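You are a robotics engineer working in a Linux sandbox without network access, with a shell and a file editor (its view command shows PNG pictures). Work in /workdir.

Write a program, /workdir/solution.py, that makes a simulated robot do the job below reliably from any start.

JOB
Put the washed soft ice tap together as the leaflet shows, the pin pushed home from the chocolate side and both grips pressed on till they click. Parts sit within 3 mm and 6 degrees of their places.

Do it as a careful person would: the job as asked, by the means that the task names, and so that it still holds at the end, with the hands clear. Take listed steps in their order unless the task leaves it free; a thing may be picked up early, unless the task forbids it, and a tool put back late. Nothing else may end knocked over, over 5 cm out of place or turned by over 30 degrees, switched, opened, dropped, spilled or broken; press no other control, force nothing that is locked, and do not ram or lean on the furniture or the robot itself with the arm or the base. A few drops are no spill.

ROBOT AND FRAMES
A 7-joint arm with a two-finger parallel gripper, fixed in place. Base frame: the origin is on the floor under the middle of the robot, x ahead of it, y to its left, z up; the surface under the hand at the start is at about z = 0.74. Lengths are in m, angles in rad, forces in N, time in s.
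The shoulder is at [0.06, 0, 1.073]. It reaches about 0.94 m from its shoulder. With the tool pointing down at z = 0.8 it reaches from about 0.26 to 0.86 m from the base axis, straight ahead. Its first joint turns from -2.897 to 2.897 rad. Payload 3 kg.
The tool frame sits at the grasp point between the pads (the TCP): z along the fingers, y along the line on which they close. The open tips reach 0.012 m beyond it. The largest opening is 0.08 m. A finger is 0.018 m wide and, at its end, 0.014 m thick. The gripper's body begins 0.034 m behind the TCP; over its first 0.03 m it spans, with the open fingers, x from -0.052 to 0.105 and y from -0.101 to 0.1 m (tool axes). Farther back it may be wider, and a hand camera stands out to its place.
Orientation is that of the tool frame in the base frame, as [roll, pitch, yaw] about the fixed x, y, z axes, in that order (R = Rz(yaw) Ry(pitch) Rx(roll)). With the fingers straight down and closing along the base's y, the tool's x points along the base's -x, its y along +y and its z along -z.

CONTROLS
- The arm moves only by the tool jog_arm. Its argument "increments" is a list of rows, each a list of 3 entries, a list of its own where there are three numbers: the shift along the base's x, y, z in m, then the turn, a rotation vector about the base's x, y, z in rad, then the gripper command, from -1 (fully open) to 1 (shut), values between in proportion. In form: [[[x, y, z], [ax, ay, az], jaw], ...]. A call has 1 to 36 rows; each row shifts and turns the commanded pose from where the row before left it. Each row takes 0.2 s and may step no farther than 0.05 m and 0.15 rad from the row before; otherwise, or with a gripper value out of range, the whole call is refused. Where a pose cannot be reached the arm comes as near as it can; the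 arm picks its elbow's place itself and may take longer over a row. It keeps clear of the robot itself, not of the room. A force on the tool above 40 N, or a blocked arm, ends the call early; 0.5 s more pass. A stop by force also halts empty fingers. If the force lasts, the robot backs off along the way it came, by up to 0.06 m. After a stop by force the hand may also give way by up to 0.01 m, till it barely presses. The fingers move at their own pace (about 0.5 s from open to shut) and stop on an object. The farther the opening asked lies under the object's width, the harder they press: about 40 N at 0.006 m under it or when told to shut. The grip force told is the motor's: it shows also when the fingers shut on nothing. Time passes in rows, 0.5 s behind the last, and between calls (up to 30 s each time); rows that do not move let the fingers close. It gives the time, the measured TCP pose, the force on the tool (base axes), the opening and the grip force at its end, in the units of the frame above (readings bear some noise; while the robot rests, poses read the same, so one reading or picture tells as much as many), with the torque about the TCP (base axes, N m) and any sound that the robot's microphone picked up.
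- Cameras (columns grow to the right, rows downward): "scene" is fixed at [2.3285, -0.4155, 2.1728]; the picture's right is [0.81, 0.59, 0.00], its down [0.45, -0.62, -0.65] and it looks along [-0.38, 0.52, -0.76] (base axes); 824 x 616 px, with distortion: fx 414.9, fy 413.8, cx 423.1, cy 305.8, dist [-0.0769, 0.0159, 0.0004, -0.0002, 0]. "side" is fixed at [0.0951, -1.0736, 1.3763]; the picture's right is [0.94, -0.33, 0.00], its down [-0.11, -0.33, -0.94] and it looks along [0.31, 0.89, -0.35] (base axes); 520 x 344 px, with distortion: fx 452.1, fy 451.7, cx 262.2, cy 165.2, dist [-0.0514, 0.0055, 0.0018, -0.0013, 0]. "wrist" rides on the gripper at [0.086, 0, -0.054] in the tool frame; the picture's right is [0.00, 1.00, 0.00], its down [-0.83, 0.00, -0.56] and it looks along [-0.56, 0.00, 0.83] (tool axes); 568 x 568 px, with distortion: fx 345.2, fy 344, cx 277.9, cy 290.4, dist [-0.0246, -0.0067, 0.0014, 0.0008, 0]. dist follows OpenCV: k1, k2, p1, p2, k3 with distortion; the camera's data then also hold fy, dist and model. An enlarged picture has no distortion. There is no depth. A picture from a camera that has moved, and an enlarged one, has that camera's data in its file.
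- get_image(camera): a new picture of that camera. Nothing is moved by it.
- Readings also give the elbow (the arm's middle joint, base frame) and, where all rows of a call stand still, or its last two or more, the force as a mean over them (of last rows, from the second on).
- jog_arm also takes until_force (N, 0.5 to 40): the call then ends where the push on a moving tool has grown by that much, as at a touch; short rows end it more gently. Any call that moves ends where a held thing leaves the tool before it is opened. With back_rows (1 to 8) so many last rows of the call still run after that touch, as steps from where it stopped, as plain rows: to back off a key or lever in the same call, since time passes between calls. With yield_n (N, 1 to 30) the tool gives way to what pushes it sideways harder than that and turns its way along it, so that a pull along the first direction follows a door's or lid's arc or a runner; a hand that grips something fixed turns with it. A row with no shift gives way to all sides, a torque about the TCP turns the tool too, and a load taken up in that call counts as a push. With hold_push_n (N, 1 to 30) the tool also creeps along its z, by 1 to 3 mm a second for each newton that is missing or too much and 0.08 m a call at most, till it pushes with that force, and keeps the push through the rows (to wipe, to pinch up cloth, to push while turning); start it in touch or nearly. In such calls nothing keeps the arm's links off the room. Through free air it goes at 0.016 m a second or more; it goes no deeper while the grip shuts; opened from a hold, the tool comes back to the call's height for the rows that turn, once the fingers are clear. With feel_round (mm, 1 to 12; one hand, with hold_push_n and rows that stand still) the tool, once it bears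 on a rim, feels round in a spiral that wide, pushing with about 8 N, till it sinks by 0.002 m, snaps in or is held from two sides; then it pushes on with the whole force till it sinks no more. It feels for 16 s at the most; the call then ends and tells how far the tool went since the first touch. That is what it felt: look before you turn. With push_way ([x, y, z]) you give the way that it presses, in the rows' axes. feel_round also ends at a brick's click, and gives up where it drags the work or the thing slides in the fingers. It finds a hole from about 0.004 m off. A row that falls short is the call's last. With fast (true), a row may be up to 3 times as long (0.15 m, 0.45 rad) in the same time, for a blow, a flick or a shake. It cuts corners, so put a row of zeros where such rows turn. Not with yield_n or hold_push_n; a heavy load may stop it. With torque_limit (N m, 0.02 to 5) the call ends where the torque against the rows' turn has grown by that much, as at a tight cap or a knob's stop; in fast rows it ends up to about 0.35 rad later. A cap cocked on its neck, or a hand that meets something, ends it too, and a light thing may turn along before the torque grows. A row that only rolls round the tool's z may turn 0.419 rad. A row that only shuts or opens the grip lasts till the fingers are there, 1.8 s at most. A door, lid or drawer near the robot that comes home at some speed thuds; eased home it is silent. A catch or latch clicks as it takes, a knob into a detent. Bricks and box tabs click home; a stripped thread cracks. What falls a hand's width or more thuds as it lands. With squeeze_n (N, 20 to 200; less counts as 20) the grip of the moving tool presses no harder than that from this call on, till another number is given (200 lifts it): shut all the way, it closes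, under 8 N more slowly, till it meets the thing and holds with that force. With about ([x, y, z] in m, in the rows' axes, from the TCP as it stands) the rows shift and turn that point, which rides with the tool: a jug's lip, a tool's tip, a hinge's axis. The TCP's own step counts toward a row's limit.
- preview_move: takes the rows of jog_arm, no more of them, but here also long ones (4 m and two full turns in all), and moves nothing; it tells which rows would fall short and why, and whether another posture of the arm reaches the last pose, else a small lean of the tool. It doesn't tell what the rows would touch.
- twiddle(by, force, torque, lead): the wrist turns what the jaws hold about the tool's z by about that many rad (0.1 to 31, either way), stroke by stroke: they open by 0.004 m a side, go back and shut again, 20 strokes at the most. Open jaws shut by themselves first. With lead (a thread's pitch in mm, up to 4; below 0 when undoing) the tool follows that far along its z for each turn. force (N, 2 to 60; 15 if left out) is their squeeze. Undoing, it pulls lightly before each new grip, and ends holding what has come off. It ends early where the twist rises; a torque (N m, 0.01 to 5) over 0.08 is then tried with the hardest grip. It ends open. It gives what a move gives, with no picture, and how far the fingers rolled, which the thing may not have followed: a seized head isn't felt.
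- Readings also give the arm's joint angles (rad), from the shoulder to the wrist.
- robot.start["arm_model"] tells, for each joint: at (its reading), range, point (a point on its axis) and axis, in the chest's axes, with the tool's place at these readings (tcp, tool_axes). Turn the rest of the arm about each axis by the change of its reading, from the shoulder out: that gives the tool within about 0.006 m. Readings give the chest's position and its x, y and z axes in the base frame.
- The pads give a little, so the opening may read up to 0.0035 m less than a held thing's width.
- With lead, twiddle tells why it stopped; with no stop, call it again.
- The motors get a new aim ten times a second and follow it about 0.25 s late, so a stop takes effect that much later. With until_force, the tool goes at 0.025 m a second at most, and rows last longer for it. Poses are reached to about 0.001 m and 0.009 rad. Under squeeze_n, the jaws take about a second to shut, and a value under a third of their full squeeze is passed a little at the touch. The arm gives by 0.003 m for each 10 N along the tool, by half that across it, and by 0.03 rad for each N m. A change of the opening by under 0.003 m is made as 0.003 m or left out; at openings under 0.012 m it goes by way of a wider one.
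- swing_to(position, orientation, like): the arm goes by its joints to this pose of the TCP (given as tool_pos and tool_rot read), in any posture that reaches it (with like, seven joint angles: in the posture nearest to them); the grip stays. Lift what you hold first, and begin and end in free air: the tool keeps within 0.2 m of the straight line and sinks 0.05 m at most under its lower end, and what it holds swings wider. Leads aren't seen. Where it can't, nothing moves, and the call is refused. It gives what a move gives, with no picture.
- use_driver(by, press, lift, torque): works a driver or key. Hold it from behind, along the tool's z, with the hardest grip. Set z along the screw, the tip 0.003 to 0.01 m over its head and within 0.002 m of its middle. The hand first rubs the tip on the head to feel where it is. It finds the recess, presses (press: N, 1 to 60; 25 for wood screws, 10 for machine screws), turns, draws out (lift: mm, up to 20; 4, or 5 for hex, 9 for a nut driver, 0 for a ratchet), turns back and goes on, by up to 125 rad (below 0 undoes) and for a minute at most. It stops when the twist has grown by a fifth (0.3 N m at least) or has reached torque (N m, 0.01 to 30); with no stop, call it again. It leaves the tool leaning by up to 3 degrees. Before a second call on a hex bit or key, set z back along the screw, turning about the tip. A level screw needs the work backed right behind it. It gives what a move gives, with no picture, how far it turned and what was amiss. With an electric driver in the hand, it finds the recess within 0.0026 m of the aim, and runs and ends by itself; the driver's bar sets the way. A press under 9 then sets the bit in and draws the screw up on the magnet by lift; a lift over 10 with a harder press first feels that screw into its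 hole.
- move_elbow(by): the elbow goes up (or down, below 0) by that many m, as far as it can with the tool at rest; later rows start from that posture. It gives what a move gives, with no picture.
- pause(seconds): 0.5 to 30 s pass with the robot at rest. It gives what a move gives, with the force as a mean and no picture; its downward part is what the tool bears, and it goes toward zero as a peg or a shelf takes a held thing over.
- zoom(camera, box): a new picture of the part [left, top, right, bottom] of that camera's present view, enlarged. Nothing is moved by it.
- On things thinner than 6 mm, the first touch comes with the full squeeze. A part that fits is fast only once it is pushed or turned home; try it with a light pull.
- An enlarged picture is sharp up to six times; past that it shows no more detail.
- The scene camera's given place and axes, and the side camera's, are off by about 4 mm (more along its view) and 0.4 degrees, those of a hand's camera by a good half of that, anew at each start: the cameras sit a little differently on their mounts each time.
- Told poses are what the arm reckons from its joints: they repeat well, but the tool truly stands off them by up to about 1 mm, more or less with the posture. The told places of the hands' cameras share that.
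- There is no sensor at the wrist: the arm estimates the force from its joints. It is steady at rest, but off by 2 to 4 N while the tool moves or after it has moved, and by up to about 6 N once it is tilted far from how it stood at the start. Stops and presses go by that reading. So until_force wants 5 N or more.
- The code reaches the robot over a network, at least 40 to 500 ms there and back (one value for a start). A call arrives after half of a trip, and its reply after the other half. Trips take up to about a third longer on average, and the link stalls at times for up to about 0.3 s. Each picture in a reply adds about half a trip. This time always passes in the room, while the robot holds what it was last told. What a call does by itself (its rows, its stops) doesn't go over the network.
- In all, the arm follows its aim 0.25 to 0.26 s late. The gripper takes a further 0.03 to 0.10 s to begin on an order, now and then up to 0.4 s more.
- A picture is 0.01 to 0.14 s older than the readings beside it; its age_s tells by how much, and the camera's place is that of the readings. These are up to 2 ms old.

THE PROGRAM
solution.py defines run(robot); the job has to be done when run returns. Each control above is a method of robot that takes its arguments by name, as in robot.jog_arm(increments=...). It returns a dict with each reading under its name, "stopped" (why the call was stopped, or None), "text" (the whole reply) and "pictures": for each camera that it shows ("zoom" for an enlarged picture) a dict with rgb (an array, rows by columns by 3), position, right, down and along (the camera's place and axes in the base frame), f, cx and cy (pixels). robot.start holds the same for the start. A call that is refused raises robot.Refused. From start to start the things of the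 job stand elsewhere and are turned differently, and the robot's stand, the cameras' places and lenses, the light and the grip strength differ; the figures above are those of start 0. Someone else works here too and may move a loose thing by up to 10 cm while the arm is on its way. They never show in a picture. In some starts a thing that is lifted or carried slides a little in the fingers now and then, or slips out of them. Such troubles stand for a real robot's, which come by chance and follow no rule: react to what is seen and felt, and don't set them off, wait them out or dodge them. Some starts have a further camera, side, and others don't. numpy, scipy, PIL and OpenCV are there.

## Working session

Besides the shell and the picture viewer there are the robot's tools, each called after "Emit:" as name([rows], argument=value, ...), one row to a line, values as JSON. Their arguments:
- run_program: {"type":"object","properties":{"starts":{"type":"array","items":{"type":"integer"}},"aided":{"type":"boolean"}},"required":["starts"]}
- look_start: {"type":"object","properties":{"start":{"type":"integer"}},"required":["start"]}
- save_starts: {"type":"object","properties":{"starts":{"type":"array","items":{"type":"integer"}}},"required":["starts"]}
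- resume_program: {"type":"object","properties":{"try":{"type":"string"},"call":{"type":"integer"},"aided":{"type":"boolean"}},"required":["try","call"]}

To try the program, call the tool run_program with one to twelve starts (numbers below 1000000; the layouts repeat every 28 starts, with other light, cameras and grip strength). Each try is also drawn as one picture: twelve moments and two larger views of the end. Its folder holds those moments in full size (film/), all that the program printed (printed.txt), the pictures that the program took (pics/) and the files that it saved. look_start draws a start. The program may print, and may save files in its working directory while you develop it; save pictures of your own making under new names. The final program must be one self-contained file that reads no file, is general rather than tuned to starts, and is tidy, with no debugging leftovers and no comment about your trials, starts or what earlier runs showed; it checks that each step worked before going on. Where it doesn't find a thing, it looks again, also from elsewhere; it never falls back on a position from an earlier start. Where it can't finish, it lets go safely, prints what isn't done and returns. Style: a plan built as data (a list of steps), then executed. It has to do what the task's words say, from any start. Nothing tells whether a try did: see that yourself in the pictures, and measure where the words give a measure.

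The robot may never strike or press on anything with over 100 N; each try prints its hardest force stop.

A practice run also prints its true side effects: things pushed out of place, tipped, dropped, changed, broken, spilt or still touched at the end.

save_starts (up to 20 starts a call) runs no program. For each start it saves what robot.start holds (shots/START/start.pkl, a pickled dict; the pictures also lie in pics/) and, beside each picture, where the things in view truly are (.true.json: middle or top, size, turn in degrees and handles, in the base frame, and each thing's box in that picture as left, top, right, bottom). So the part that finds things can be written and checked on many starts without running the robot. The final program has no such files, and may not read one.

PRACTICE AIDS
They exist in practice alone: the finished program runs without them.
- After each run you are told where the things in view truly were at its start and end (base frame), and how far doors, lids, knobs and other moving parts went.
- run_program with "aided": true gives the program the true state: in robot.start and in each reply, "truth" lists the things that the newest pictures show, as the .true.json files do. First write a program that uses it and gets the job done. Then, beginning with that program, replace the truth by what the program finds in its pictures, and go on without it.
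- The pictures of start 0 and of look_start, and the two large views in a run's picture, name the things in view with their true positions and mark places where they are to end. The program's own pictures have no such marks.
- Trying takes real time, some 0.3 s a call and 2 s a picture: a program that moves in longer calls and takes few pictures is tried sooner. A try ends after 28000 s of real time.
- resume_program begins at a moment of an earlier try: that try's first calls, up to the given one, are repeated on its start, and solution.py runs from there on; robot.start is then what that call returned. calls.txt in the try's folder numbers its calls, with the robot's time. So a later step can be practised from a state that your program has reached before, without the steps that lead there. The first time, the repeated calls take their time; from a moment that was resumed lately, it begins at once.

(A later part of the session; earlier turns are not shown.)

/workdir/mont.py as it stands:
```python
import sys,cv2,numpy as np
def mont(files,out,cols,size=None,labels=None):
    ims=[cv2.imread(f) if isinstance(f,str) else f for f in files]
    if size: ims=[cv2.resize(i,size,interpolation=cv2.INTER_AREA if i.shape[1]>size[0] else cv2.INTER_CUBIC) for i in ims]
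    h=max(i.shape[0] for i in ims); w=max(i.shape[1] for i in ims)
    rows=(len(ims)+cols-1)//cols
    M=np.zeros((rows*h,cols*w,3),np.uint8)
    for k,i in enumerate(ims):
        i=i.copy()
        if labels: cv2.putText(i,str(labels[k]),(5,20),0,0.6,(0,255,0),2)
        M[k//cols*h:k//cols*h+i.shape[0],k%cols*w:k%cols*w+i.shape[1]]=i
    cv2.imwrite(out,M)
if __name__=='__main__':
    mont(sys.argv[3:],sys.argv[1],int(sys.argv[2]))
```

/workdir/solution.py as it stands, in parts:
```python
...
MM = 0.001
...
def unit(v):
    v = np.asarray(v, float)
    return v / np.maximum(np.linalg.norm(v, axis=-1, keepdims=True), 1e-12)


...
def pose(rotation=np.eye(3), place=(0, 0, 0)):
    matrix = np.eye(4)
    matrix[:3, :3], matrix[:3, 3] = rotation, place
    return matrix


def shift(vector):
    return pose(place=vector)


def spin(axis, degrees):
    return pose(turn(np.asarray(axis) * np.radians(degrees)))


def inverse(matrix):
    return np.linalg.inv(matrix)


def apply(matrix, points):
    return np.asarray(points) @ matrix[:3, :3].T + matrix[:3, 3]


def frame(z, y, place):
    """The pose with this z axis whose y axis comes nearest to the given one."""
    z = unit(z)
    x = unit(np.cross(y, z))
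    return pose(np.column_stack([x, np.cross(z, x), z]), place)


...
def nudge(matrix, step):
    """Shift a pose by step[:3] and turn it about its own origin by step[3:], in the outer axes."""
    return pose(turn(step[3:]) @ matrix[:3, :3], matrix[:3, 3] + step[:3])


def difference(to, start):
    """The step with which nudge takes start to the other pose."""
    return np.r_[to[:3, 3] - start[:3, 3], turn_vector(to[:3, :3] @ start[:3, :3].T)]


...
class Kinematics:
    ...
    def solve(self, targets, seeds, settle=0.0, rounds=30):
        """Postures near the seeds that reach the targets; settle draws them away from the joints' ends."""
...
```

Emit:
run_program(starts=[0,13,19,2])

```text
start 0: the program ran to its end; ended at 29 s after 24 calls; force stops 0; side effects: none; picture: runs/007_start0/film.png
truly, at the start (base frame, m): soft ice tap block middle [0.642, 0.143, 0.8], turned -161.0 degrees; draw valve middle [0.664, 0.4, 0.789], turned -123.0 degrees; vanilla lever middle [0.667, -0.011, 0.789], turned -145.0 degrees; draw valve middle [0.656, 0.357, 0.789], turned 0.0 degrees; chocolate lever middle [0.639, -0.101, 0.789], turned 63.0 degrees; pivot pin middle [0.551, -0.081, 0.762], turned -90.0 degrees; lever grip middle [0.47, 0.372, 0.754], turned 79.0 degrees; lever grip middle [0.601, 0.272, 0.752], turned 166.0 degrees; lever board middle [0.595, -0.075, 0.752], turned -90.0 degrees
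truly, at the end (base frame, m): soft ice tap block middle [0.642, 0.143, 0.8], turned -161.0 degrees; draw valve middle [0.664, 0.4, 0.789], turned -123.0 degrees; vanilla lever middle [0.667, -0.011, 0.789], turned -145.0 degrees; draw valve middle [0.656, 0.357, 0.789], turned 0.0 degrees; chocolate lever middle [0.639, -0.101, 0.789], turned 63.0 degrees; pivot pin middle [0.551, -0.081, 0.762], turned -90.0 degrees; lever grip middle [0.47, 0.372, 0.754], turned 79.0 degrees; lever grip middle [0.601, 0.272, 0.752], turned 166.0 degrees; valve board middle [0.595, 0.365, 0.751], turned -90.0 degrees; soft ice tap leaflet middle [0.896, 0.181, 0.873], turned -91.0 degrees; lever board middle [0.595, -0.075, 0.752], turned -90.0 degrees
  4.2] [1.1, 3.0, -1.6]
5.6 None [ 0.61  0.05 -0.02  2.35 -0.73  0.32  1.07] [0.658, 0.051, -0.065, 2.354, -0.721, 0.312, 1.065] [ 0.1 -0.5 -0.2  2.8  1.9 -0.1] [-0.2, 2.8, -3.6]
7.8 None [ 0.58  0.44 -0.02  1.63  0.06  1.12  0.71] [0.574, 0.443, -0.003, 1.627, 0.056, 1.129, 0.716] [-0.3  0.2  0.1 -0.8  4.7  3.1] [-0.2, -0.4, -0.7]
8.7 None [ 0.59  0.5  -0.02  1.68  0.07  1.01  0.71] [0.571, 0.504, 0.0, 1.677, 0.058, 1.018, 0.71] [ 0.1 -0.3 -0.  -1.1  2.7  4.1] [0.6, 0.7, -1.3]
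9.9 None [ 0.58  0.44 -0.02  1.63  0.06  1.12  0.71] [0.569, 0.442, 0.002, 1.63, 0.054, 1.126, 0.717] [-0.2 -0.1  0.  -1.3  1.7  4.1] [-0.9, 0.1, -1.3]
11.2 None [ 0.61  0.41 -0.01  1.66  0.28  1.5   0.52] [0.611, 0.407, -0.009, 1.669, 0.284, 1.496, 0.524] [ 0.  -0.1 -0.3  1.4 -3.8 -5.4] [-1.1, -0.7, -0.5]
12.4 None [ 0.62  0.59 -0.    1.74  0.3   1.25  0.45] [0.606, 0.593, 0.009, 1.742, 0.295, 1.251, 0.456] [-0.3 -0.1 -0.5 -1.4  2.2  4.4] [0.7, -1.5, -0.4]
13.8 None [ 0.61  0.41 -0.01  1.66  0.28  1.5   0.52] [0.592, 0.408, 0.016, 1.663, 0.272, 1.499, 0.525] [ 0.2  0.   0.7  0.5 -4.8  3.3] [-0.1, -2.6, -1.0]
16.0 None [ 0.77 -0.16  0.14  2.53 -0.63  0.58  1.42] [0.841, -0.157, 0.072, 2.524, -0.658, 0.588, 1.433] [ 0.3  0.   0.7 -1.4 -3.9  0.9] [1.2, 1.6, -2.8]
17.6 None [ 1.01  0.22 -0.17  2.48 -1.15  0.33  1.93] [0.995, 0.218, -0.154, 2.48, -1.152, 0.328, 1.937] [-0.1 -0.1  0.2  3.2  1.1 -4. ] [0.2, 1.5, -1.7]
19.5 None [ 0.77 -0.16  0.14  2.53 -0.63  0.58  1.42] [0.778, -0.159, 0.136, 2.525, -0.635, 0.583, 1.417] [-0.3  0.3  0.1 -3.2 -0.9  0. ] [-1.4, 1.1, -2.3]
21.9 None [ 0.38  0.48 -0.01  1.55  0.24  1.47  0.55] [0.375, 0.478, -0.002, 1.55, 0.243, 1.464, 0.545] [ 0.1 -0.2  0.   2.8 -2.3  5.3] [-1.8, -1.5, -0.9]
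23.1 None [ 0.39  0.58 -0.01  1.62  0.25  1.3   0.51] [0.377, 0.576, 0.005, 1.627, 0.248, 1.295, 0.511] [-0.5 -0.2 -0.6  1.  -1.9  4.1] [0.4, -0.1, -0.4]
24.4 None [ 0.38  0.48 -0.01  1.55  0.24  1.47  0.55] [0.37, 0.476, 0.007, 1.553, 0.237, 1.461, 0.55] [ 0.  -0.1  0.6  2.1 -5.2  3.3] [-0.4, 0.2, -0.3]
no ik
26.8 None [ 0.41  0.11 -0.    2.1  -0.05  0.98 -0.61] [0.312, 0.113, 0.099, 2.105, -0.068, 0.981, -0.597] [ 0.1 -0.2  0.7 -1.4 -3.4 -0.3] [1.2, -0.1, -1.5]
27.8 None [ 0.41  0.18 -0.    2.15 -0.06  0.87 -0.6 ] [0.408, 0.185, 0.002, 2.147, -0.059, 0.869, -0.597] [-0.   0.4 -0.  -1.2 -1.1 -1.5] [0.3, -0.5, -1.0]
29.0 None [ 0.41  0.11 -0.    2.1  -0.05  0.98 -0.61] [0.405, 0.113, 0.005, 2.107, -0.054, 0.979, -0.604] [-0.3  0.   0.   0.5 -2.1 -3.5] [-0.1, 0.7, -1.9]

start 13: the program ran to its end; ended at 21 s after 16 calls; force stops 0; side effects: none; picture: runs/007_start13/film.png
truly, at the start (base frame, m): soft ice tap block middle [0.558, 0.268, 0.8], turned 179.0 degrees; draw valve middle [0.601, 0.404, 0.789], turned 70.0 degrees; vanilla lever middle [0.641, 0.169, 0.77], turned -176.0 degrees; draw valve middle [0.655, 0.395, 0.789], turned 140.0 degrees; chocolate lever middle [0.572, 0.174, 0.754], turned 80.0 degrees; pivot pin middle [0.551, 0.019, 0.762], turned -90.0 degrees; lever grip middle [0.445, 0.546, 0.752], turned 86.0 degrees; lever grip middle [0.588, 0.456, 0.764], turned 9.0 degrees; lever board middle [0.595, 0.025, 0.752], turned -90.0 degrees
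truly, at the end (base frame, m): soft ice tap block middle [0.558, 0.268, 0.8], turned 179.0 degrees; draw valve middle [0.601, 0.404, 0.789], turned 70.0 degrees; vanilla lever middle [0.641, 0.169, 0.77], turned -176.0 degrees; draw valve middle [0.655, 0.395, 0.789], turned 140.0 degrees; chocolate lever middle [0.572, 0.174, 0.754], turned 80.0 degrees; pivot pin middle [0.551, 0.019, 0.762], turned -90.0 degrees; lever grip middle [0.445, 0.546, 0.752], turned 86.0 degrees; lever grip middle [0.588, 0.456, 0.764], turned 9.0 degrees; valve board middle [0.594, 0.471, 0.751], turned -96.0 degrees
2.0 None [ 0.23  0.02 -0.    2.23 -0.07  0.94 -0.78] [0.171, 0.023, 0.063, 2.225, -0.072, 0.944, -0.773] [ 0.6  0.6 -0.1 -2.2 -2.9  1.7] [-0.1, 0.8, 2.9]
3.2 None [ 0.23  0.08 -0.    2.26 -0.07  0.85 -0.77] [0.169, 0.082, 0.061, 2.265, -0.08, 0.843, -0.763] [-0.1  0.1  0.1 -2.2 -2.9  0.7] [0.1, 1.3, 2.1]
4.8 None [ 0.23  0.02 -0.    2.23 -0.07  0.94 -0.78] [0.168, 0.021, 0.065, 2.229, -0.07, 0.942, -0.773] [-0.1  0.1  0.  -1.4 -3.4  0.7] [0.0, -0.5, -1.3]
7.3 None [ 0.35 -0.27 -0.    2.62 -0.06  0.6   0.21] [0.291, -0.272, 0.056, 2.627, -0.031, 0.6, 0.194] [-0.3  0.   0.  -0.3 -0.8  2. ] [0.7, 1.1, 0.0]
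8.6 None [ 0.34 -0.12 -0.    2.67 -0.08  0.4   0.23] [0.276, -0.12, 0.066, 2.677, -0.061, 0.398, 0.222] [ 0.3  0.1 -0.2 -0.3 -0.8  2. ] [-0.8, 0.3, 2.0]
10.5 None [ 0.35 -0.27 -0.    2.62 -0.06  0.6   0.21] [0.335, -0.272, 0.01, 2.628, -0.052, 0.597, 0.209] [-0.6 -0.2 -0.5  0.1 -2.7  2. ] [0.0, -0.6, 0.7]
12.7 None [ 0.86  0.15 -0.03  2.15 -0.4   0.58  0.96] [0.836, 0.155, -0.009, 2.15, -0.408, 0.583, 0.969] [-0.2  0.6  0.1 -4.9 -2.1  0.1] [-0.2, -0.1, 0.7]
14.2 None [ 0.96  0.37 -0.16  2.18 -0.49  0.34  1.09] [0.956, 0.37, -0.159, 2.183, -0.501, 0.339, 1.093] [-0.5 -0.4 -0.  -3.1 -1.7  0.8] [2.0, 2.4, -0.5]
16.1 None [ 0.86  0.15 -0.03  2.15 -0.4   0.58  0.96] [0.918, 0.155, -0.093, 2.154, -0.386, 0.576, 0.951] [ 0.1 -0.1  0.  -3.1 -1.7 -1.2] [0.3, 1.3, -0.5]
18.0 None [ 1.25  0.23 -0.12  1.99 -0.3   0.82  1.33] [1.211, 0.232, -0.084, 1.995, -0.319, 0.817, 1.335] [-0.1  0.4 -0.2  1.5 -2.4  4. ] [1.4, 1.1, 1.6]
19.4 None [ 1.42  0.44 -0.31  2.05 -0.22  0.56  1.33] [1.414, 0.442, -0.309, 2.046, -0.222, 0.571, 1.319] [ 0.5  0.1  0.4 -3.5  2.6  2.6] [0.3, 0.2, 1.6]
21.3 None [ 1.25  0.23 -0.12  1.99 -0.3   0.82  1.33] [1.223, 0.232, -0.098, 1.993, -0.307, 0.819, 1.326] [0.1 0.4 0.2 3.5 2.6 4.6] [0.0, 2.8, 1.1]

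start 19: the program ran to its end; ended at 5 s after 4 calls; force stops 0; side effects: none; picture: runs/007_start19/film.png
truly, at the start (base frame, m): soft ice tap block middle [0.65, 0.214, 0.8], turned -166.0 degrees; draw valve middle [0.593, 0.411, 0.789], turned 25.0 degrees; vanilla lever middle [0.607, -0.088, 0.789], turned -111.0 degrees; draw valve middle [0.663, 0.407, 0.789], turned -62.0 degrees; chocolate lever middle [0.582, 0.11, 0.756], turned 85.0 degrees; pivot pin middle [0.551, -0.031, 0.762], turned -90.0 degrees; lever grip middle [0.588, 0.572, 0.752], turned 177.0 degrees; lever grip middle [0.526, 0.439, 0.764], turned 160.0 degrees; lever board middle [0.595, -0.025, 0.752], turned -90.0 degrees
truly, at the end (base frame, m): soft ice tap block middle [0.65, 0.214, 0.8], turned -166.0 degrees; draw valve middle [0.593, 0.411, 0.789], turned 25.0 degrees; vanilla lever middle [0.607, -0.088, 0.789], turned -111.0 degrees; draw valve middle [0.663, 0.407, 0.789], turned -62.0 degrees; chocolate lever middle [0.582, 0.11, 0.756], turned 85.0 degrees; pivot pin middle [0.551, -0.031, 0.762], turned -90.0 degrees; lever grip middle [0.588, 0.572, 0.752], turned 177.0 degrees; lever board middle [0.595, -0.025, 0.752], turned -90.0 degrees; valve board middle [0.595, 0.415, 0.751], turned -90.0 degrees
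1.5 None [ 0.22 -0.38 -0.    2.73 -0.02  0.61  0.06] [0.201, -0.38, 0.019, 2.724, 0.0, 0.613, 0.047] [ 0.   0.2  0.3  0.5  6.5 -2.6] [-1.2, -1.8, 1.1]
2.9 None [ 0.22 -0.2  -0.    2.79 -0.02  0.37  0.06] [0.195, -0.204, 0.024, 2.78, -0.005, 0.38, 0.052] [ 0.7  0.2  0.5  0.8  4.5 -2.6] [-0.2, -3.3, -0.5]
4.7 None [ 0.22 -0.38 -0.    2.73 -0.02  0.61  0.06] [0.197, -0.38, 0.021, 2.726, 0.003, 0.609, 0.045] [-0.4 -0.4 -0.4  0.8  4.5 -2.6] [-0.1, -1.2, -0.6]

start 2: the program ran to its end; ended at 10 s after 8 calls; force stops 0; side effects: none; picture: runs/007_start2/film.png
truly, at the start (base frame, m): soft ice tap block middle [0.438, 0.626, 0.8], turned 27.0 degrees; draw valve middle [0.148, 0.822, 0.752], turned 39.0 degrees; vanilla lever middle [0.483, 0.561, 0.759], turned 133.0 degrees; draw valve middle [0.245, 0.734, 0.789], turned 38.0 degrees; chocolate lever middle [0.626, 0.455, 0.789], turned 68.0 degrees; pivot pin middle [0.517, 0.403, 0.762], turned -45.0 degrees; lever grip middle [0.114, 0.739, 0.752], turned -43.0 degrees; lever grip middle [0.177, 0.694, 0.764], turned 127.0 degrees
truly, at the end (base frame, m): soft ice tap block middle [0.438, 0.626, 0.8], turned 27.0 degrees; draw valve middle [0.148, 0.822, 0.752], turned 39.0 degrees; vanilla lever middle [0.483, 0.561, 0.759], turned 133.0 degrees; draw valve middle [0.245, 0.734, 0.789], turned 38.0 degrees; chocolate lever middle [0.626, 0.455, 0.789], turned 68.0 degrees; pivot pin middle [0.517, 0.403, 0.762], turned -45.0 degrees; lever grip middle [0.114, 0.739, 0.752], turned -43.0 degrees; lever grip middle [0.177, 0.694, 0.764], turned 127.0 degrees; valve board middle [0.239, 0.735, 0.751], turned -58.0 degrees
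3.5 None [ 0.86  0.3   0.    1.86  0.01  0.97 -0.54] [0.813, 0.304, 0.051, 1.855, -0.007, 0.974, -0.525] [ 0.3  0.6 -0.3 -2.1  4.  -5.6] [-1.7, 0.4, 0.4]
4.5 None [ 0.86  0.36  0.    1.9   0.01  0.87 -0.54] [0.81, 0.365, 0.056, 1.895, -0.012, 0.873, -0.52] [-0.1  1.   0.3 -0.1  3.7 -5.6] [-1.2, 1.2, -0.2]
5.7 None [ 0.86  0.3   0.    1.86  0.01  0.97 -0.54] [0.848, 0.298, 0.014, 1.862, 0.007, 0.967, -0.543] [ 0.1 -0.   0.3  2.5  1.2  3.4] [-0.5, 0.1, 0.3]
7.9 None [ 1.45  0.82  0.03  1.02 -0.02  1.29  0.08] [1.435, 0.817, 0.061, 1.026, -0.049, 1.283, 0.089] [-0.1 -0.1  0.   0.3  0.4  3.3] [-0.9, 0.2, 0.1]
8.9 None [ 1.45  0.9   0.03  1.13 -0.03  1.1   0.08] [1.426, 0.894, 0.068, 1.136, -0.059, 1.094, 0.096] [0.1 0.1 1.4 2.5 1.2 3.4] [-1.0, 0.6, 0.2]
10.1 None [ 1.45  0.82  0.03  1.02 -0.02  1.29  0.08] [1.447, 0.813, 0.038, 1.031, -0.028, 1.278, 0.082] [-0.6 -0.1  0.3  4.4  0.8  3.4] [-1.2, 0.8, -1.4]
no ik
```

```bash
cd /workdir; ls runs; python3 -c "
from mont import *
import glob
f=sorted(glob.glob('runs/00[789]*/pics/*zoom.png')+glob.glob('runs/010*/pics/*zoom.png'))
mont([cv2.imread(x)[::-1,::-1] for x in f],'v/a.png',5,(400,400),[x[5:8]+'/'+x[-12:-9] for x in f])
"
```

```text
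003_start0
004_start0
005_start0
006_start0
007_start0
007_start13
007_start19
007_start2
```

View /workdir/v/a.png

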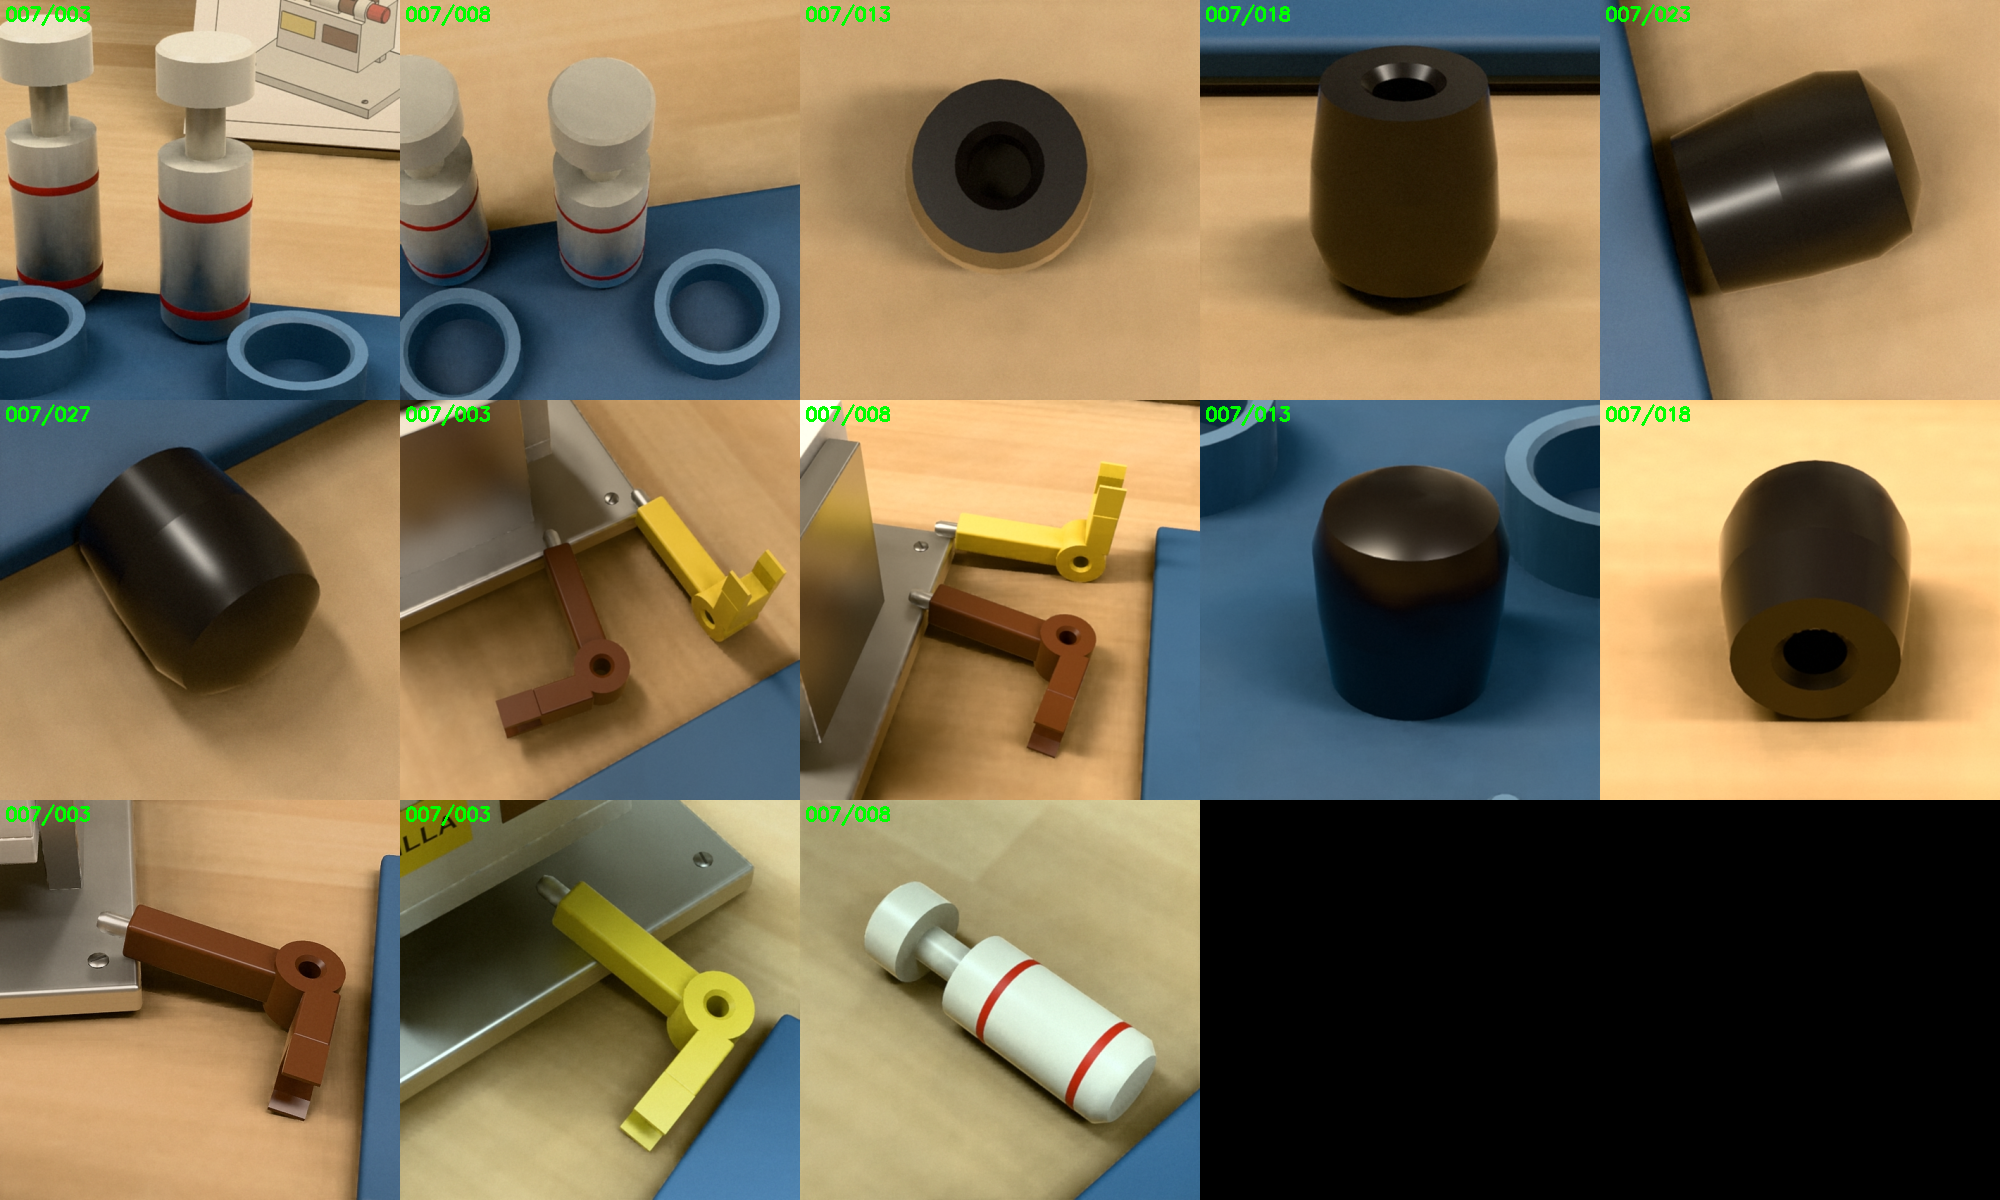

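```bash
cd /workdir
cat > src/b_model.py <<'E'


# ---------------------------------------------------------------- shapes


class Solid:
    """A convex piece: its corners, its bounding planes and points sampled along its edges."""

    def __init__(self, points, colour="white"):
        points = np.asarray(points, float) * MM
        hull = ConvexHull(points)
        self.colour = colour
        self.corners = points[hull.vertices]
        self.triangles = points[hull.simplices]
        self.planes = hull.equations[np.unique(hull.equations.round(5), axis=0, return_index=True)[1]]
        self.middle = (self.corners.min(0) + self.corners.max(0)) / 2
        self.radius = np.linalg.norm(self.corners - self.middle, axis=1).max()
        spacing = np.clip(self.radius / 15, 1.2 * MM, 3 * MM)
        edges = []
        for face, neighbours in enumerate(hull.neighbors):
            for corner, other in enumerate(neighbours):
                normals = hull.equations[[face, other], :3]
                if other > face and normals[0] @ normals[1] < 0.9999:
                    a, b = points[np.delete(hull.simplices[face], corner)]
                    edges.append(edge_samples(a, b, normals, normals[0] @ normals[1] < 0.85, spacing))
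        self.edges = np.vstack(edges)

    def hides(self, eye, points):
        """Which of the points lie behind this piece or inside it, seen from the eye."""
        rays = points - eye
        near = np.linalg.norm(np.cross(unit(rays), self.middle - eye), axis=1) < self.radius
        hidden = np.zeros(len(points), bool)
        if near.any():
            slope = rays[near] @ self.planes[:, :3].T
            slope[np.abs(slope) < 1e-12] = 1e-12
            cut = -(self.planes[:, :3] @ eye + self.planes[:, 3] + 0.08 * MM) / slope
            enter, leave = np.where(slope < 0, cut, 0).max(1), np.where(slope > 0, cut, 1).min(1)
            hidden[near] = np.maximum(enter, 0) < np.minimum(leave, 1)
        return hidden

    def distance(self, points):
        """A lower bound of the points' distance from the piece; below 0 inside it."""
        return (points @ self.planes[:, :3].T + self.planes[:, 3]).max(-1)


def edge_samples(a, b, normals, sharp, spacing=1.2 * MM):
    """Rows of: a point on the edge, the edge's way, both faces' normals, and whether it shows as a line."""
    count = max(1, round(np.linalg.norm(b - a) / spacing))
    points = a + np.outer((np.arange(count) + 0.5) / count, b - a)
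    return np.hstack([points, np.tile(np.r_[unit(b - a), normals[0], normals[1], sharp], (count, 1))])


def ring(radius, height, sides=40):
    t = np.arange(sides) * 2 * np.pi / sides
    return np.column_stack([radius * np.cos(t), radius * np.sin(t), np.full(sides, float(height))])


def along_x(points):
    return np.asarray(points)[:, [2, 0, 1]]


def lathe(profile, sides=40):
    """The points of a body turned about z, from (radius, height) pairs."""
    return np.vstack([ring(radius, height, sides) for radius, height in profile])


def box(xs, ys, zs):
    return np.array(list(itertools.product(xs, ys, zs)), float)


def rounded_box(xs, ys, zs, radius):
    """A box whose edges are rounded."""
    inner = box(*[(low + radius, high - radius) for low, high in (xs, ys, zs)])
    ball = lathe([(np.cos(t), np.sin(t)) for t in np.radians([-90, -60, -30, 0, 30, 60, 90])], 12)
    return (inner[:, None] + radius * ball).reshape(-1, 3)


def mark(outline, normal=None):
    """A closed line drawn on a flat face with this normal, or else round a barrel."""
    outline = np.asarray(outline, float) * MM
    rows = []
    for a, b in zip(outline, np.roll(outline, -1, 0)):
        facing = unit((a + b) / 2 - outline.mean(0)) if normal is None else normal
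        rows.append(edge_samples(a, b, (facing, facing), True))
    return np.vstack(rows)


class Shape:
    """A thing's model: convex pieces, and the lines on them that a camera can see."""

    def __init__(self, solids, marks=(), unseen=()):
        self.solids = list(solids) + list(unseen)
        self.edges = np.vstack([solid.edges for solid in solids] + list(marks))
        self.corners = np.vstack([solid.corners for solid in self.solids])
        self.middle = (self.corners.min(0) + self.corners.max(0)) / 2
        self.radius = np.linalg.norm(self.corners - self.middle, axis=1).max()

    def hides(self, at, eye, points):
        local = inverse(at)
        eye, points = apply(local, eye), apply(local, points)
        return np.any([solid.hides(eye, points) for solid in self.solids], 0)

    def lines(self, at, eye, blockers=()):
        """The edge points that show from the eye: places, ways, and outward normals where they are outline."""
        local_eye = apply(inverse(at), eye)
        sight = unit(local_eye - self.edges[:, :3])
        first, second = np.sum(self.edges[:, 6:9] * sight, 1), np.sum(self.edges[:, 9:12] * sight, 1)
        outline = first * second < 0
        shows = outline | ((self.edges[:, 12] > 0) & (np.minimum(first, second) > 0.15))
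        edges, outline = self.edges[shows], outline[shows]
        points = apply(at, edges[:, :3])
        free = ~self.hides(at, eye, points)
        for shape, place in blockers:
            free[free] = ~shape.hides(place, eye, points[free])
        outward = unit(edges[:, 6:9] + edges[:, 9:12]) * outline[:, None]
        return points[free], edges[free, 3:6] @ at[:3, :3].T, outward[free] @ at[:3, :3].T
E
cat > src/c_parts.py <<'E'


# ---------------------------------------------------------------- the tap's parts (sizes in mm)


def valve_shape():
    """Origin under the foot, z toward the head."""
    return Shape([Solid(lathe([(9.5, 0), (12, 3), (12, 52)])),
                  Solid(lathe([(5, 51), (5, 69)], 24)),
                  Solid(lathe([(12, 68), (12, 77), (11, 78)]))],
                 [mark(ring(12.1, height)) for height in (9, 11.5, 39, 41.5)])


def lever_shape(colour):
    """Origin in the hub, x along the pin, y toward the fork, z along the stem."""
    prongs = [Solid([(side * x, y, z) for x, y in ((5.8, 28), (9, 28), (9, 43), (8.2, 43), (5.8, 39))
                     for z in (-11, -1)], colour) for side in (-1, 1)]
    return Shape([Solid(along_x(lathe([(11, -9), (11, 9)])), colour),
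                  Solid(rounded_box((-7, 7), (-6, 6), (5, 57), 1.5), colour),
                  Solid(box((-9, 9), (2, 28), (-11, -1)), colour), *prongs,
                  Solid(lathe([(3.5, 56), (3.5, 65), (2.3, 67)], 24), "steel")],
                 [mark(along_x(ring(5, side * 9)), side * X) for side in (-1, 1)])


def pin_shape():
    """Origin under the head, z toward the tip."""
    return Shape([Solid(lathe([(8, -20), (9, -19), (9, -1), (8, 0)]), "red"),
                  Solid(lathe([(3, -1), (3, 103), (1.2, 109)], 24), "steel")])


def grip_shape():
    """Origin in the mouth of the hole, z toward the dome."""
    return Shape([Solid(lathe([(10, 0), (11.6, 10), (12.5, 20), (10.5, 26), (4, 28)]), "black")],
                 [mark(ring(5.2, 0), -Z)])


PLATE_TOP = 10
DECK = 96
PIVOT_Y, PIVOT_Z = -18, 108
BORE_X, BORE_Y = 28, 17


def block_shape():
    """Origin under the plate's middle, x toward the right-hand label, y toward the back."""
    solids = [Solid(box((-52, 52), (-34, 40), (40, DECK))),
              Solid(box((-85, 85), (-65, 65), (0, PLATE_TOP)), "steel")]
    marks = []
    for low, high in ((-52, -38), (-18, 18), (38, 52)):
        solids.append(Solid(along_x(lathe([(11, low), (11, high)])) + (0, PIVOT_Y, PIVOT_Z)))
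        marks += [mark(along_x(ring(5, x)) + (0, PIVOT_Y, PIVOT_Z), way) for x, way in ((low, -X), (high, X))]
    marks += [mark(ring(12.3, DECK) + (side * BORE_X, BORE_Y, 0), Z) for side in (-1, 1)]
    solids.append(Solid(box((-36, 36), (40, 52), (PLATE_TOP, 90)), "steel"))
    return Shape(solids, marks)
E
cat > src/d_fit.py <<'E'


# ---------------------------------------------------------------- pictures and model fitting


class View:
    """A picture without distortion, with the camera's pose as told and as calibrated."""

    def __init__(self, picture, correction=np.eye(4)):
        self.rgb = np.ascontiguousarray(picture["rgb"])
        self.f, self.centre = picture["f"], np.array([picture["cx"], picture["cy"]])
        if "dist" in picture:
            lens = np.array([[self.f, 0, self.centre[0]], [0, picture["fy"], self.centre[1]], [0, 0, 1]])
            ideal = np.array([[self.f, 0, self.centre[0]], [0, self.f, self.centre[1]], [0, 0, 1]])
            maps = cv2.initUndistortRectifyMap(lens, np.array(picture["dist"], float), None, ideal,
                                               self.rgb.shape[1::-1], cv2.CV_32FC1)
            self.rgb = cv2.remap(self.rgb, *maps, cv2.INTER_LINEAR, borderMode=cv2.BORDER_REPLICATE)
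        self.told = frame(picture["along"], picture["down"], picture["position"])
        self.pose = self.told @ correction
        self.size = np.array(self.rgb.shape[1::-1])
        self.blockers = []
        self.smooth = {}

    @property
    def eye(self):
        return self.pose[:3, 3]

    def depth(self, points):
        return (points - self.eye) @ self.pose[:3, 2]

    def project(self, points):
        local = (np.asarray(points) - self.eye) @ self.pose[:3, :3]
        return self.centre + self.f * local[..., :2] / np.maximum(local[..., 2:], 1e-3)

    def contains(self, pixels, border=2):
        return np.all((pixels >= border) & (pixels <= self.size - 1 - border), -1)

    def rays(self, pixels):
        flat = (np.asarray(pixels) - self.centre) / self.f
        return np.concatenate([flat, np.ones_like(flat[..., :1])], -1) @ self.pose[:3, :3].T

    def on_level(self, pixels, height):
        rays = self.rays(pixels)
        return self.eye + rays * ((height - self.eye[2]) / np.minimum(rays[..., 2:], -1e-3))

    def tones(self, blur):
        """The picture on a scale that shows edges in the dark as well, smoothed."""
        blur = max(0.8, round(blur * 2) / 2)
        if blur not in self.smooth:
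            self.smooth[blur] = cv2.GaussianBlur(np.log(self.rgb.astype(np.float32) + 25), (0, 0), blur)
        return self.smooth[blur]


def sample(image, pixels):
    pixels = pixels.astype(np.float32)
    return cv2.remap(image, pixels[..., 0], pixels[..., 1], cv2.INTER_LINEAR, borderMode=cv2.BORDER_REPLICATE)


@dataclass
class Match:
    """Model edge points in one view, and how far across the edge the picture has each, in m."""
    points: np.ndarray
    across: np.ndarray
    offset: np.ndarray
    weight: np.ndarray
    outline: np.ndarray


def match_edges(view, shape, at, reach, blockers=()):
    """Search the picture for the model's edges, so far to either side of them."""
    points, ways, outward = shape.lines(at, view.eye, [*view.blockers, *blockers])
    pixels = view.project(points)
    tangent = view.project(points + 0.1 * MM * ways) - pixels
    scale = view.f / np.maximum(view.depth(points), 0.01)
    keep = view.contains(pixels, 4) & (np.linalg.norm(tangent, axis=1) > 0.03 * MM * scale)
    if keep.sum() < 8:
        return None
    points, pixels, tangent, scale = points[keep], pixels[keep], unit(tangent[keep]), scale[keep]
    normal = tangent[:, ::-1] * (1, -1)
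    span = max(reach * np.median(scale), 3.0)
    stride = max(span / 14, 0.7)
    steps = np.arange(-int(span / stride) - 2, int(span / stride) + 3) * stride
    image = view.tones(0.8 * stride)
    line = pixels[:, None] + steps[:, None] * normal[:, None]
    side = max(1.5, 0.35 * MM * np.median(scale))
    profile = sum(sample(image, line + k * side * tangent[:, None]) for k in (-1, 0, 1)) / 3
    slope = np.linalg.norm(profile[:, 2:] - profile[:, :-2], axis=2)
    before, here, after, steps = slope[:, :-2], slope[:, 1:-1], slope[:, 2:], steps[2:-2]
    peaks = (here >= before) & (here > after)
    merit = peaks * np.sqrt(np.minimum(here, 0.5)) * np.exp(-0.5 * (steps / (0.7 * span)) ** 2)
    pick = np.arange(len(points)), merit.argmax(1)
    bend = np.minimum(before[pick] - 2 * here[pick] + after[pick], -1e-6)
    found = steps[pick[1]] + stride * np.clip(0.5 * (before[pick] - after[pick]) / bend, -0.5, 0.5)
    weight = peaks[pick] * np.clip((here[pick] - 0.015) / 0.06, 0, 1)
    slant = np.sum(normal * (pixels - view.centre), 1) / view.f
    across = np.column_stack([normal, -slant]) @ view.pose[:3, :3].T
    return Match(points, across, found / scale, weight, outward[keep].any(1))


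def robust(residual, width):
    return np.clip(1 - (residual / width) ** 2, 0, 1) ** 2


def motion_rows(match, about):
    """How the matched points' offsets change as the thing shifts and turns about a point."""
    return np.hstack([match.across, np.cross(match.points - about, match.across)])


def solve_step(rows, offset, weight, reach, stiffness, pull):
    """The robust least-squares step, held by a spring of this stiffness that is stretched by pull."""
    step = np.zeros(rows.shape[1])
    for width in (1.5, 1.0, 0.7, 0.5):
        trust = weight * robust(offset - rows @ step, max(width * reach, 0.25 * MM))
        step = np.linalg.solve(rows.T @ (rows * trust[:, None]) + stiffness,
                               rows.T @ (trust * offset) + stiffness @ pull)
    return step


def spring(places=(10, 10, 10), degrees=(20, 20, 20), axes=np.eye(3)):
    """The stiffness that stands for a pose known within so many mm and degrees, along the given axes."""
    both = np.kron(np.eye(2), axes)
    return both @ np.diag((0.8 * MM / np.r_[np.array(places) * MM, np.radians(degrees)]) ** 2) @ both.T


def fit(views, shape, at, reaches, stiffness=None, about=None, blockers=()):
    """The pose near the given one that lays the model's edges on those of the pictures."""
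    stiffness = spring() if stiffness is None else stiffness
    pivot = shift(shape.middle if about is None else apply(inverse(at), about))
    first = now = at @ pivot
    for reach in np.array(reaches) * MM:
        matches = [match_edges(view, shape, now @ inverse(pivot), reach, blockers) for view in views]
        matches = [match for match in matches if match is not None]
        if not matches:
            break
        rows = np.vstack([motion_rows(match, now[:3, 3]) for match in matches])
        offset = np.concatenate([match.offset for match in matches])
        weight = np.concatenate([match.weight for match in matches])
        now = nudge(now, solve_step(rows, offset, weight, reach, stiffness, difference(first, now)))
    return now @ inverse(pivot)


def agreement(views, shape, at, tolerance=0.5, blockers=()):
    """The share of the model's edges that the pictures show within so many mm."""
    matches = [match_edges(view, shape, at, 2.5 * tolerance * MM, blockers) for view in views]
    hits = [match.weight * robust(match.offset, 2 * tolerance * MM) for match in matches if match is not None]
    return float(np.concatenate(hits).mean()) if hits else 0.0


def calibrate(views, shape, at, correction, reaches):
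    """Fit a thing's pose together with the hand camera's true place on its mount."""
    stiffness = np.zeros((12, 12))
    stiffness[:6, :6], stiffness[6:, 6:] = spring(), spring((0.3, 0.3, 0.3), (0.04, 0.04, 0.04))
    for reach in np.array(reaches) * MM:
        rows, offset, weight = [], [], []
        for view in views:
            view.pose = view.told @ correction
            match = match_edges(view, shape, at, reach)
            if match is not None:
                mount = -motion_rows(match, view.eye) @ np.kron(np.eye(2), view.told[:3, :3])
                rows.append(np.hstack([motion_rows(match, at[:3, 3]), mount]))
                offset.append(match.offset)
                weight.append(match.weight)
        pull = np.r_[np.zeros(6), difference(np.eye(4), correction)]
        step = solve_step(np.vstack(rows), np.concatenate(offset), np.concatenate(weight), reach, stiffness, pull)
        at, correction = nudge(at, step[:6]), nudge(correction, step[6:])
    for view in views:
        view.pose = view.told @ correction
    return at, correction
E
cat > dev.py <<'E'
import glob,json,pickle,time,sys,os
for _f in sorted(glob.glob('/workdir/src/[a-y]_*.py')): exec(compile(open(_f).read(),_f,'exec'))
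from mont import mont
np.set_printoptions(precision=2,suppress=True,linewidth=200)
def loadpic(f):
    d=json.load(open(f[:-4]+'.json')); d['rgb']=cv2.imread(f)[:,:,::-1].copy(); return d
def overlay(view,things,scale=1,flip=True,col=(0,255,0)):
    im=cv2.resize(view.rgb[:,:,::-1],None,fx=scale,fy=scale,interpolation=cv2.INTER_CUBIC).copy()
    for shape,at in things:
        p,w,o=shape.lines(at,view.eye,view.blockers)
        for u in (view.project(p)+0.5)*scale-0.5:
            if abs(u).max()<5000: cv2.circle(im,(int(round(u[0]*16)),int(round(u[1]*16))),14,col,-1,cv2.LINE_AA,4)
    return im[::-1,::-1].copy() if flip else im
def tpose(c,yaw,mid): return shift(c)@spin(Z,yaw)@shift(-np.array(mid))
E
cat > t2.py <<'E'
from dev import *
V=[View(loadpic(f'runs/004_start0/pics/{k:03d}_zoom.png')) for k in (12,17,22,27)]
B=block_shape(); at=shift([0.642,0.143,0.74])@spin(Z,-161)
mont([overlay(v,[(B,at)]) for v in V],'v/a.png',4)
E
python3 t2.py
```

```text
(no output)
```

View /workdir/v/a.png

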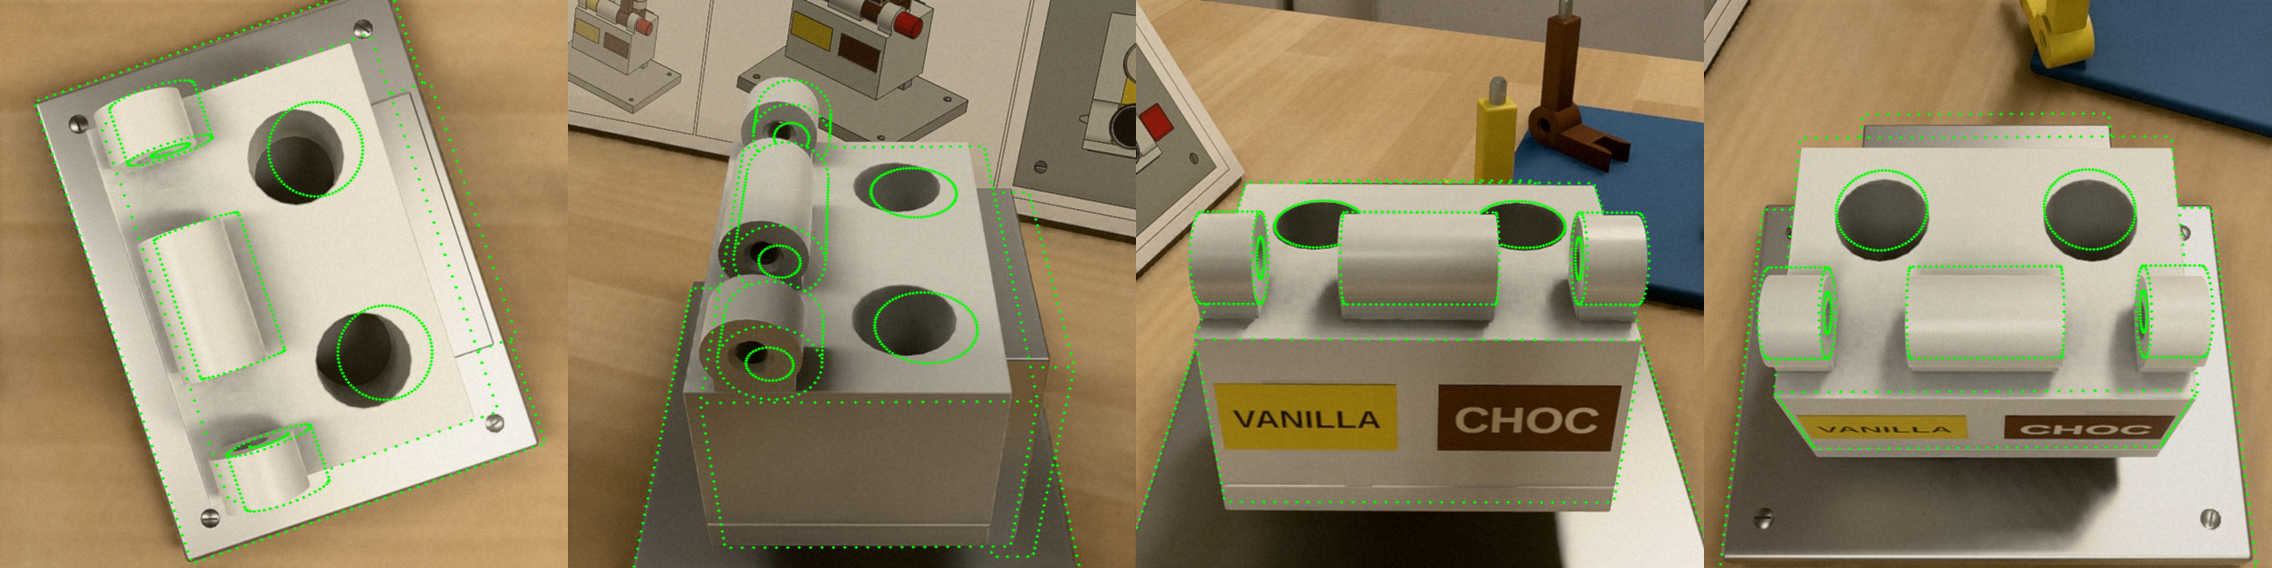

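```bash
cd /workdir; cat > dimfit.py <<'E'
from dev import *
from scipy.spatial import cKDTree
def dimfit(make,P,groups,corr,reaches,free=None,fitcorr=False,perview=0.3):
    """groups: list of [views, at]. per view small shift allowed"""
    keys=[k for k in P if free is None or k in free]
    nv=sum(len(g[0]) for g in groups); n=len(keys)+6*len(groups)+6+3*nv
    extra=np.zeros((nv,3))
    for reach in np.array(reaches)*MM:
        S=make(P); tree=cKDTree(np.c_[S.edges[:,:3],abs(S.edges[:,3:6])*0.0002])
        D=[]
        for k in keys:
            S2=make({**P,k:P[k]+0.02}); t2=cKDTree(np.c_[S2.edges[:,:3],abs(S2.edges[:,3:6])*0.003])
            j=t2.query(np.c_[S.edges[:,:3],abs(S.edges[:,3:6])*0.003])[1]; d=(S2.edges[j,:3]-S.edges[:,:3])
            d-=np.sum(d*S.edges[:,3:6],1)[:,None]*S.edges[:,3:6]; d/=0.02*MM; d[np.linalg.norm(d,axis=1)>3]=0; D.append(d)
        D=np.array(D); tree=cKDTree(S.edges[:,:3])
        rows=[];off=[];w=[];iv=0
        for gi,(views,at) in enumerate(groups):
            for v in views:
                v.pose=shift(extra[iv])@v.told@corr
                m=match_edges(v,S,at,reach)
                R=np.zeros((len(m.points),n)); j=tree.query(apply(inverse(at),m.points))[1]
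                R[:,:len(keys)]=np.einsum('kni,ni->nk',D[:,j],m.across@at[:3,:3])
                o=len(keys)+6*gi; R[:,o:o+6]=motion_rows(m,at[:3,3])
                o=len(keys)+6*len(groups)
                if fitcorr: R[:,o:o+6]=-motion_rows(m,v.eye)@np.kron(np.eye(2),v.told[:3,:3])
                R[:,o+6+3*iv:o+9+3*iv]=-m.across
                rows.append(R);off.append(m.offset);w.append(m.weight);iv+=1
        st=np.eye(n)*0.3; 
        for gi in range(len(groups)): o=len(keys)+6*gi; st[o:o+6,o:o+6]=spring()
        o=len(keys)+6*len(groups); st[o:o+6,o:o+6]=spring((1,1,1),(.12,.12,.12)); st[o+6:,o+6:]=np.eye(3*nv)*(0.8/perview)**2*3
        pull=np.zeros(n); pull[o:o+6]=difference(np.eye(4),corr)*fitcorr; pull[o+6:]=-extra.ravel()
        rows=np.vstack(rows);off=np.concatenate(off);w=np.concatenate(w)
        s=solve_step(rows,off,w,reach,st,pull)
        P={**P,**{k:P[k]+s[i]/MM for i,k in enumerate(keys)}}
        for gi,g in enumerate(groups): g[1]=nudge(g[1],s[len(keys)+6*gi:][:6])
        corr=nudge(corr,s[o:o+6]); extra+=s[o+6:].reshape(-1,3)
    print({k:round(float(v),2) for k,v in P.items()}); print('corr',difference(corr,np.eye(4))*1000,'med res',np.median(abs(off[w>0.5]))*1000); print('extra',(extra*1000).ravel())
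    for g in groups: print(g[1][:3,3]*1000,Rotation.from_matrix(g[1][:3,:3]).as_euler('xyz',degrees=True))
    return P,corr
E
cat > t2.py <<'E'
from dimfit import *
def make(p):
    g=type('g',(),p)
    solids = [Solid(box((-g.w, g.w), (g.y0, g.y1), (g.z0, g.deck))),
              Solid(rounded_box((-85, 85), (-65, 65), (0, g.pt),1.0), "steel")]
    marks = []
    for low, high in ((-g.w, -g.l1), (-g.l0, g.l0), (g.l1, g.w)):
        solids.append(Solid(along_x(lathe([(g.r, low), (g.r, high)])) + (0, g.py, g.pz)))
        marks += [mark(along_x(ring(g.hr, x)) + (0, g.py, g.pz), way) for x, way in ((low, -X), (high, X))]
    marks += [mark(ring(g.br, g.deck) + (side * g.bx, g.by, 0), Z) for side in (-1, 1)]
    marks += [mark([(s*g.a0,g.y0,g.b0),(s*g.a1,g.y0,g.b0),(s*g.a1,g.y0,g.b1),(s*g.a0,g.y0,g.b1)],-Y) for s in (-1,1)]
    solids.append(Solid(box((-g.sw, g.sw), (g.y1, g.sy), (g.pt, g.sz)), "steel"))
    return Shape(solids, marks)
P=dict(w=52,y0=-38,y1=34,z0=38,deck=96,pt=10,l0=18,l1=38,r=11,py=-22,pz=108,hr=5,br=12.3,bx=28,by=12,sw=36,sy=46,sz=90,a0=5,a1=49,b0=60,b1=82)
V=[View(loadpic(f'runs/004_start0/pics/{k:03d}_zoom.png')) for k in (12,17,22,27,32,37)]
G=[[V,shift([0.642,0.143,0.74])@spin(Z,-161)]]
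P,corr=dimfit(make,P,G,np.eye(4),[3,3,2,2,1.5,1,1,0.6,0.6,0.4,0.4],fitcorr=True)
pickle.dump(corr,open('corr0.pkl','wb'))
B=make(P)
mont([overlay(v,[(B,G[0][1])]) for v in V[:4]],'v/a.png',4)
E
python3 t2.py
```

```text
{'w': 51.76, 'y0': -37.28, 'y1': 35.26, 'z0': 37.82, 'deck': 96.85, 'pt': 6.86, 'l0': 18.17, 'l1': 37.54, 'r': 11.01, 'py': -21.36, 'pz': 108.04, 'hr': 4.82, 'br': 12.35, 'bx': 27.87, 'by': 12.49, 'sw': 35.16, 'sy': 46.79, 'sz': 90.33, 'a0': 5.08, 'a1': 51.43, 'b0': 60.99, 'b1': 83.15}
corr [-0.63 -0.26 -2.36  0.05 -0.37 -0.23] med res 0.06449366263080299
extra [ 0.08 -0.37 -0.02 -0.16  0.32 -0.04 -0.13 -0.05  0.15  0.11  0.06 -0.01  0.03 -0.02  0.    0.06  0.07 -0.07]
[641.31 143.15 741.48] [  -0.12   -0.01 -161.33]
```

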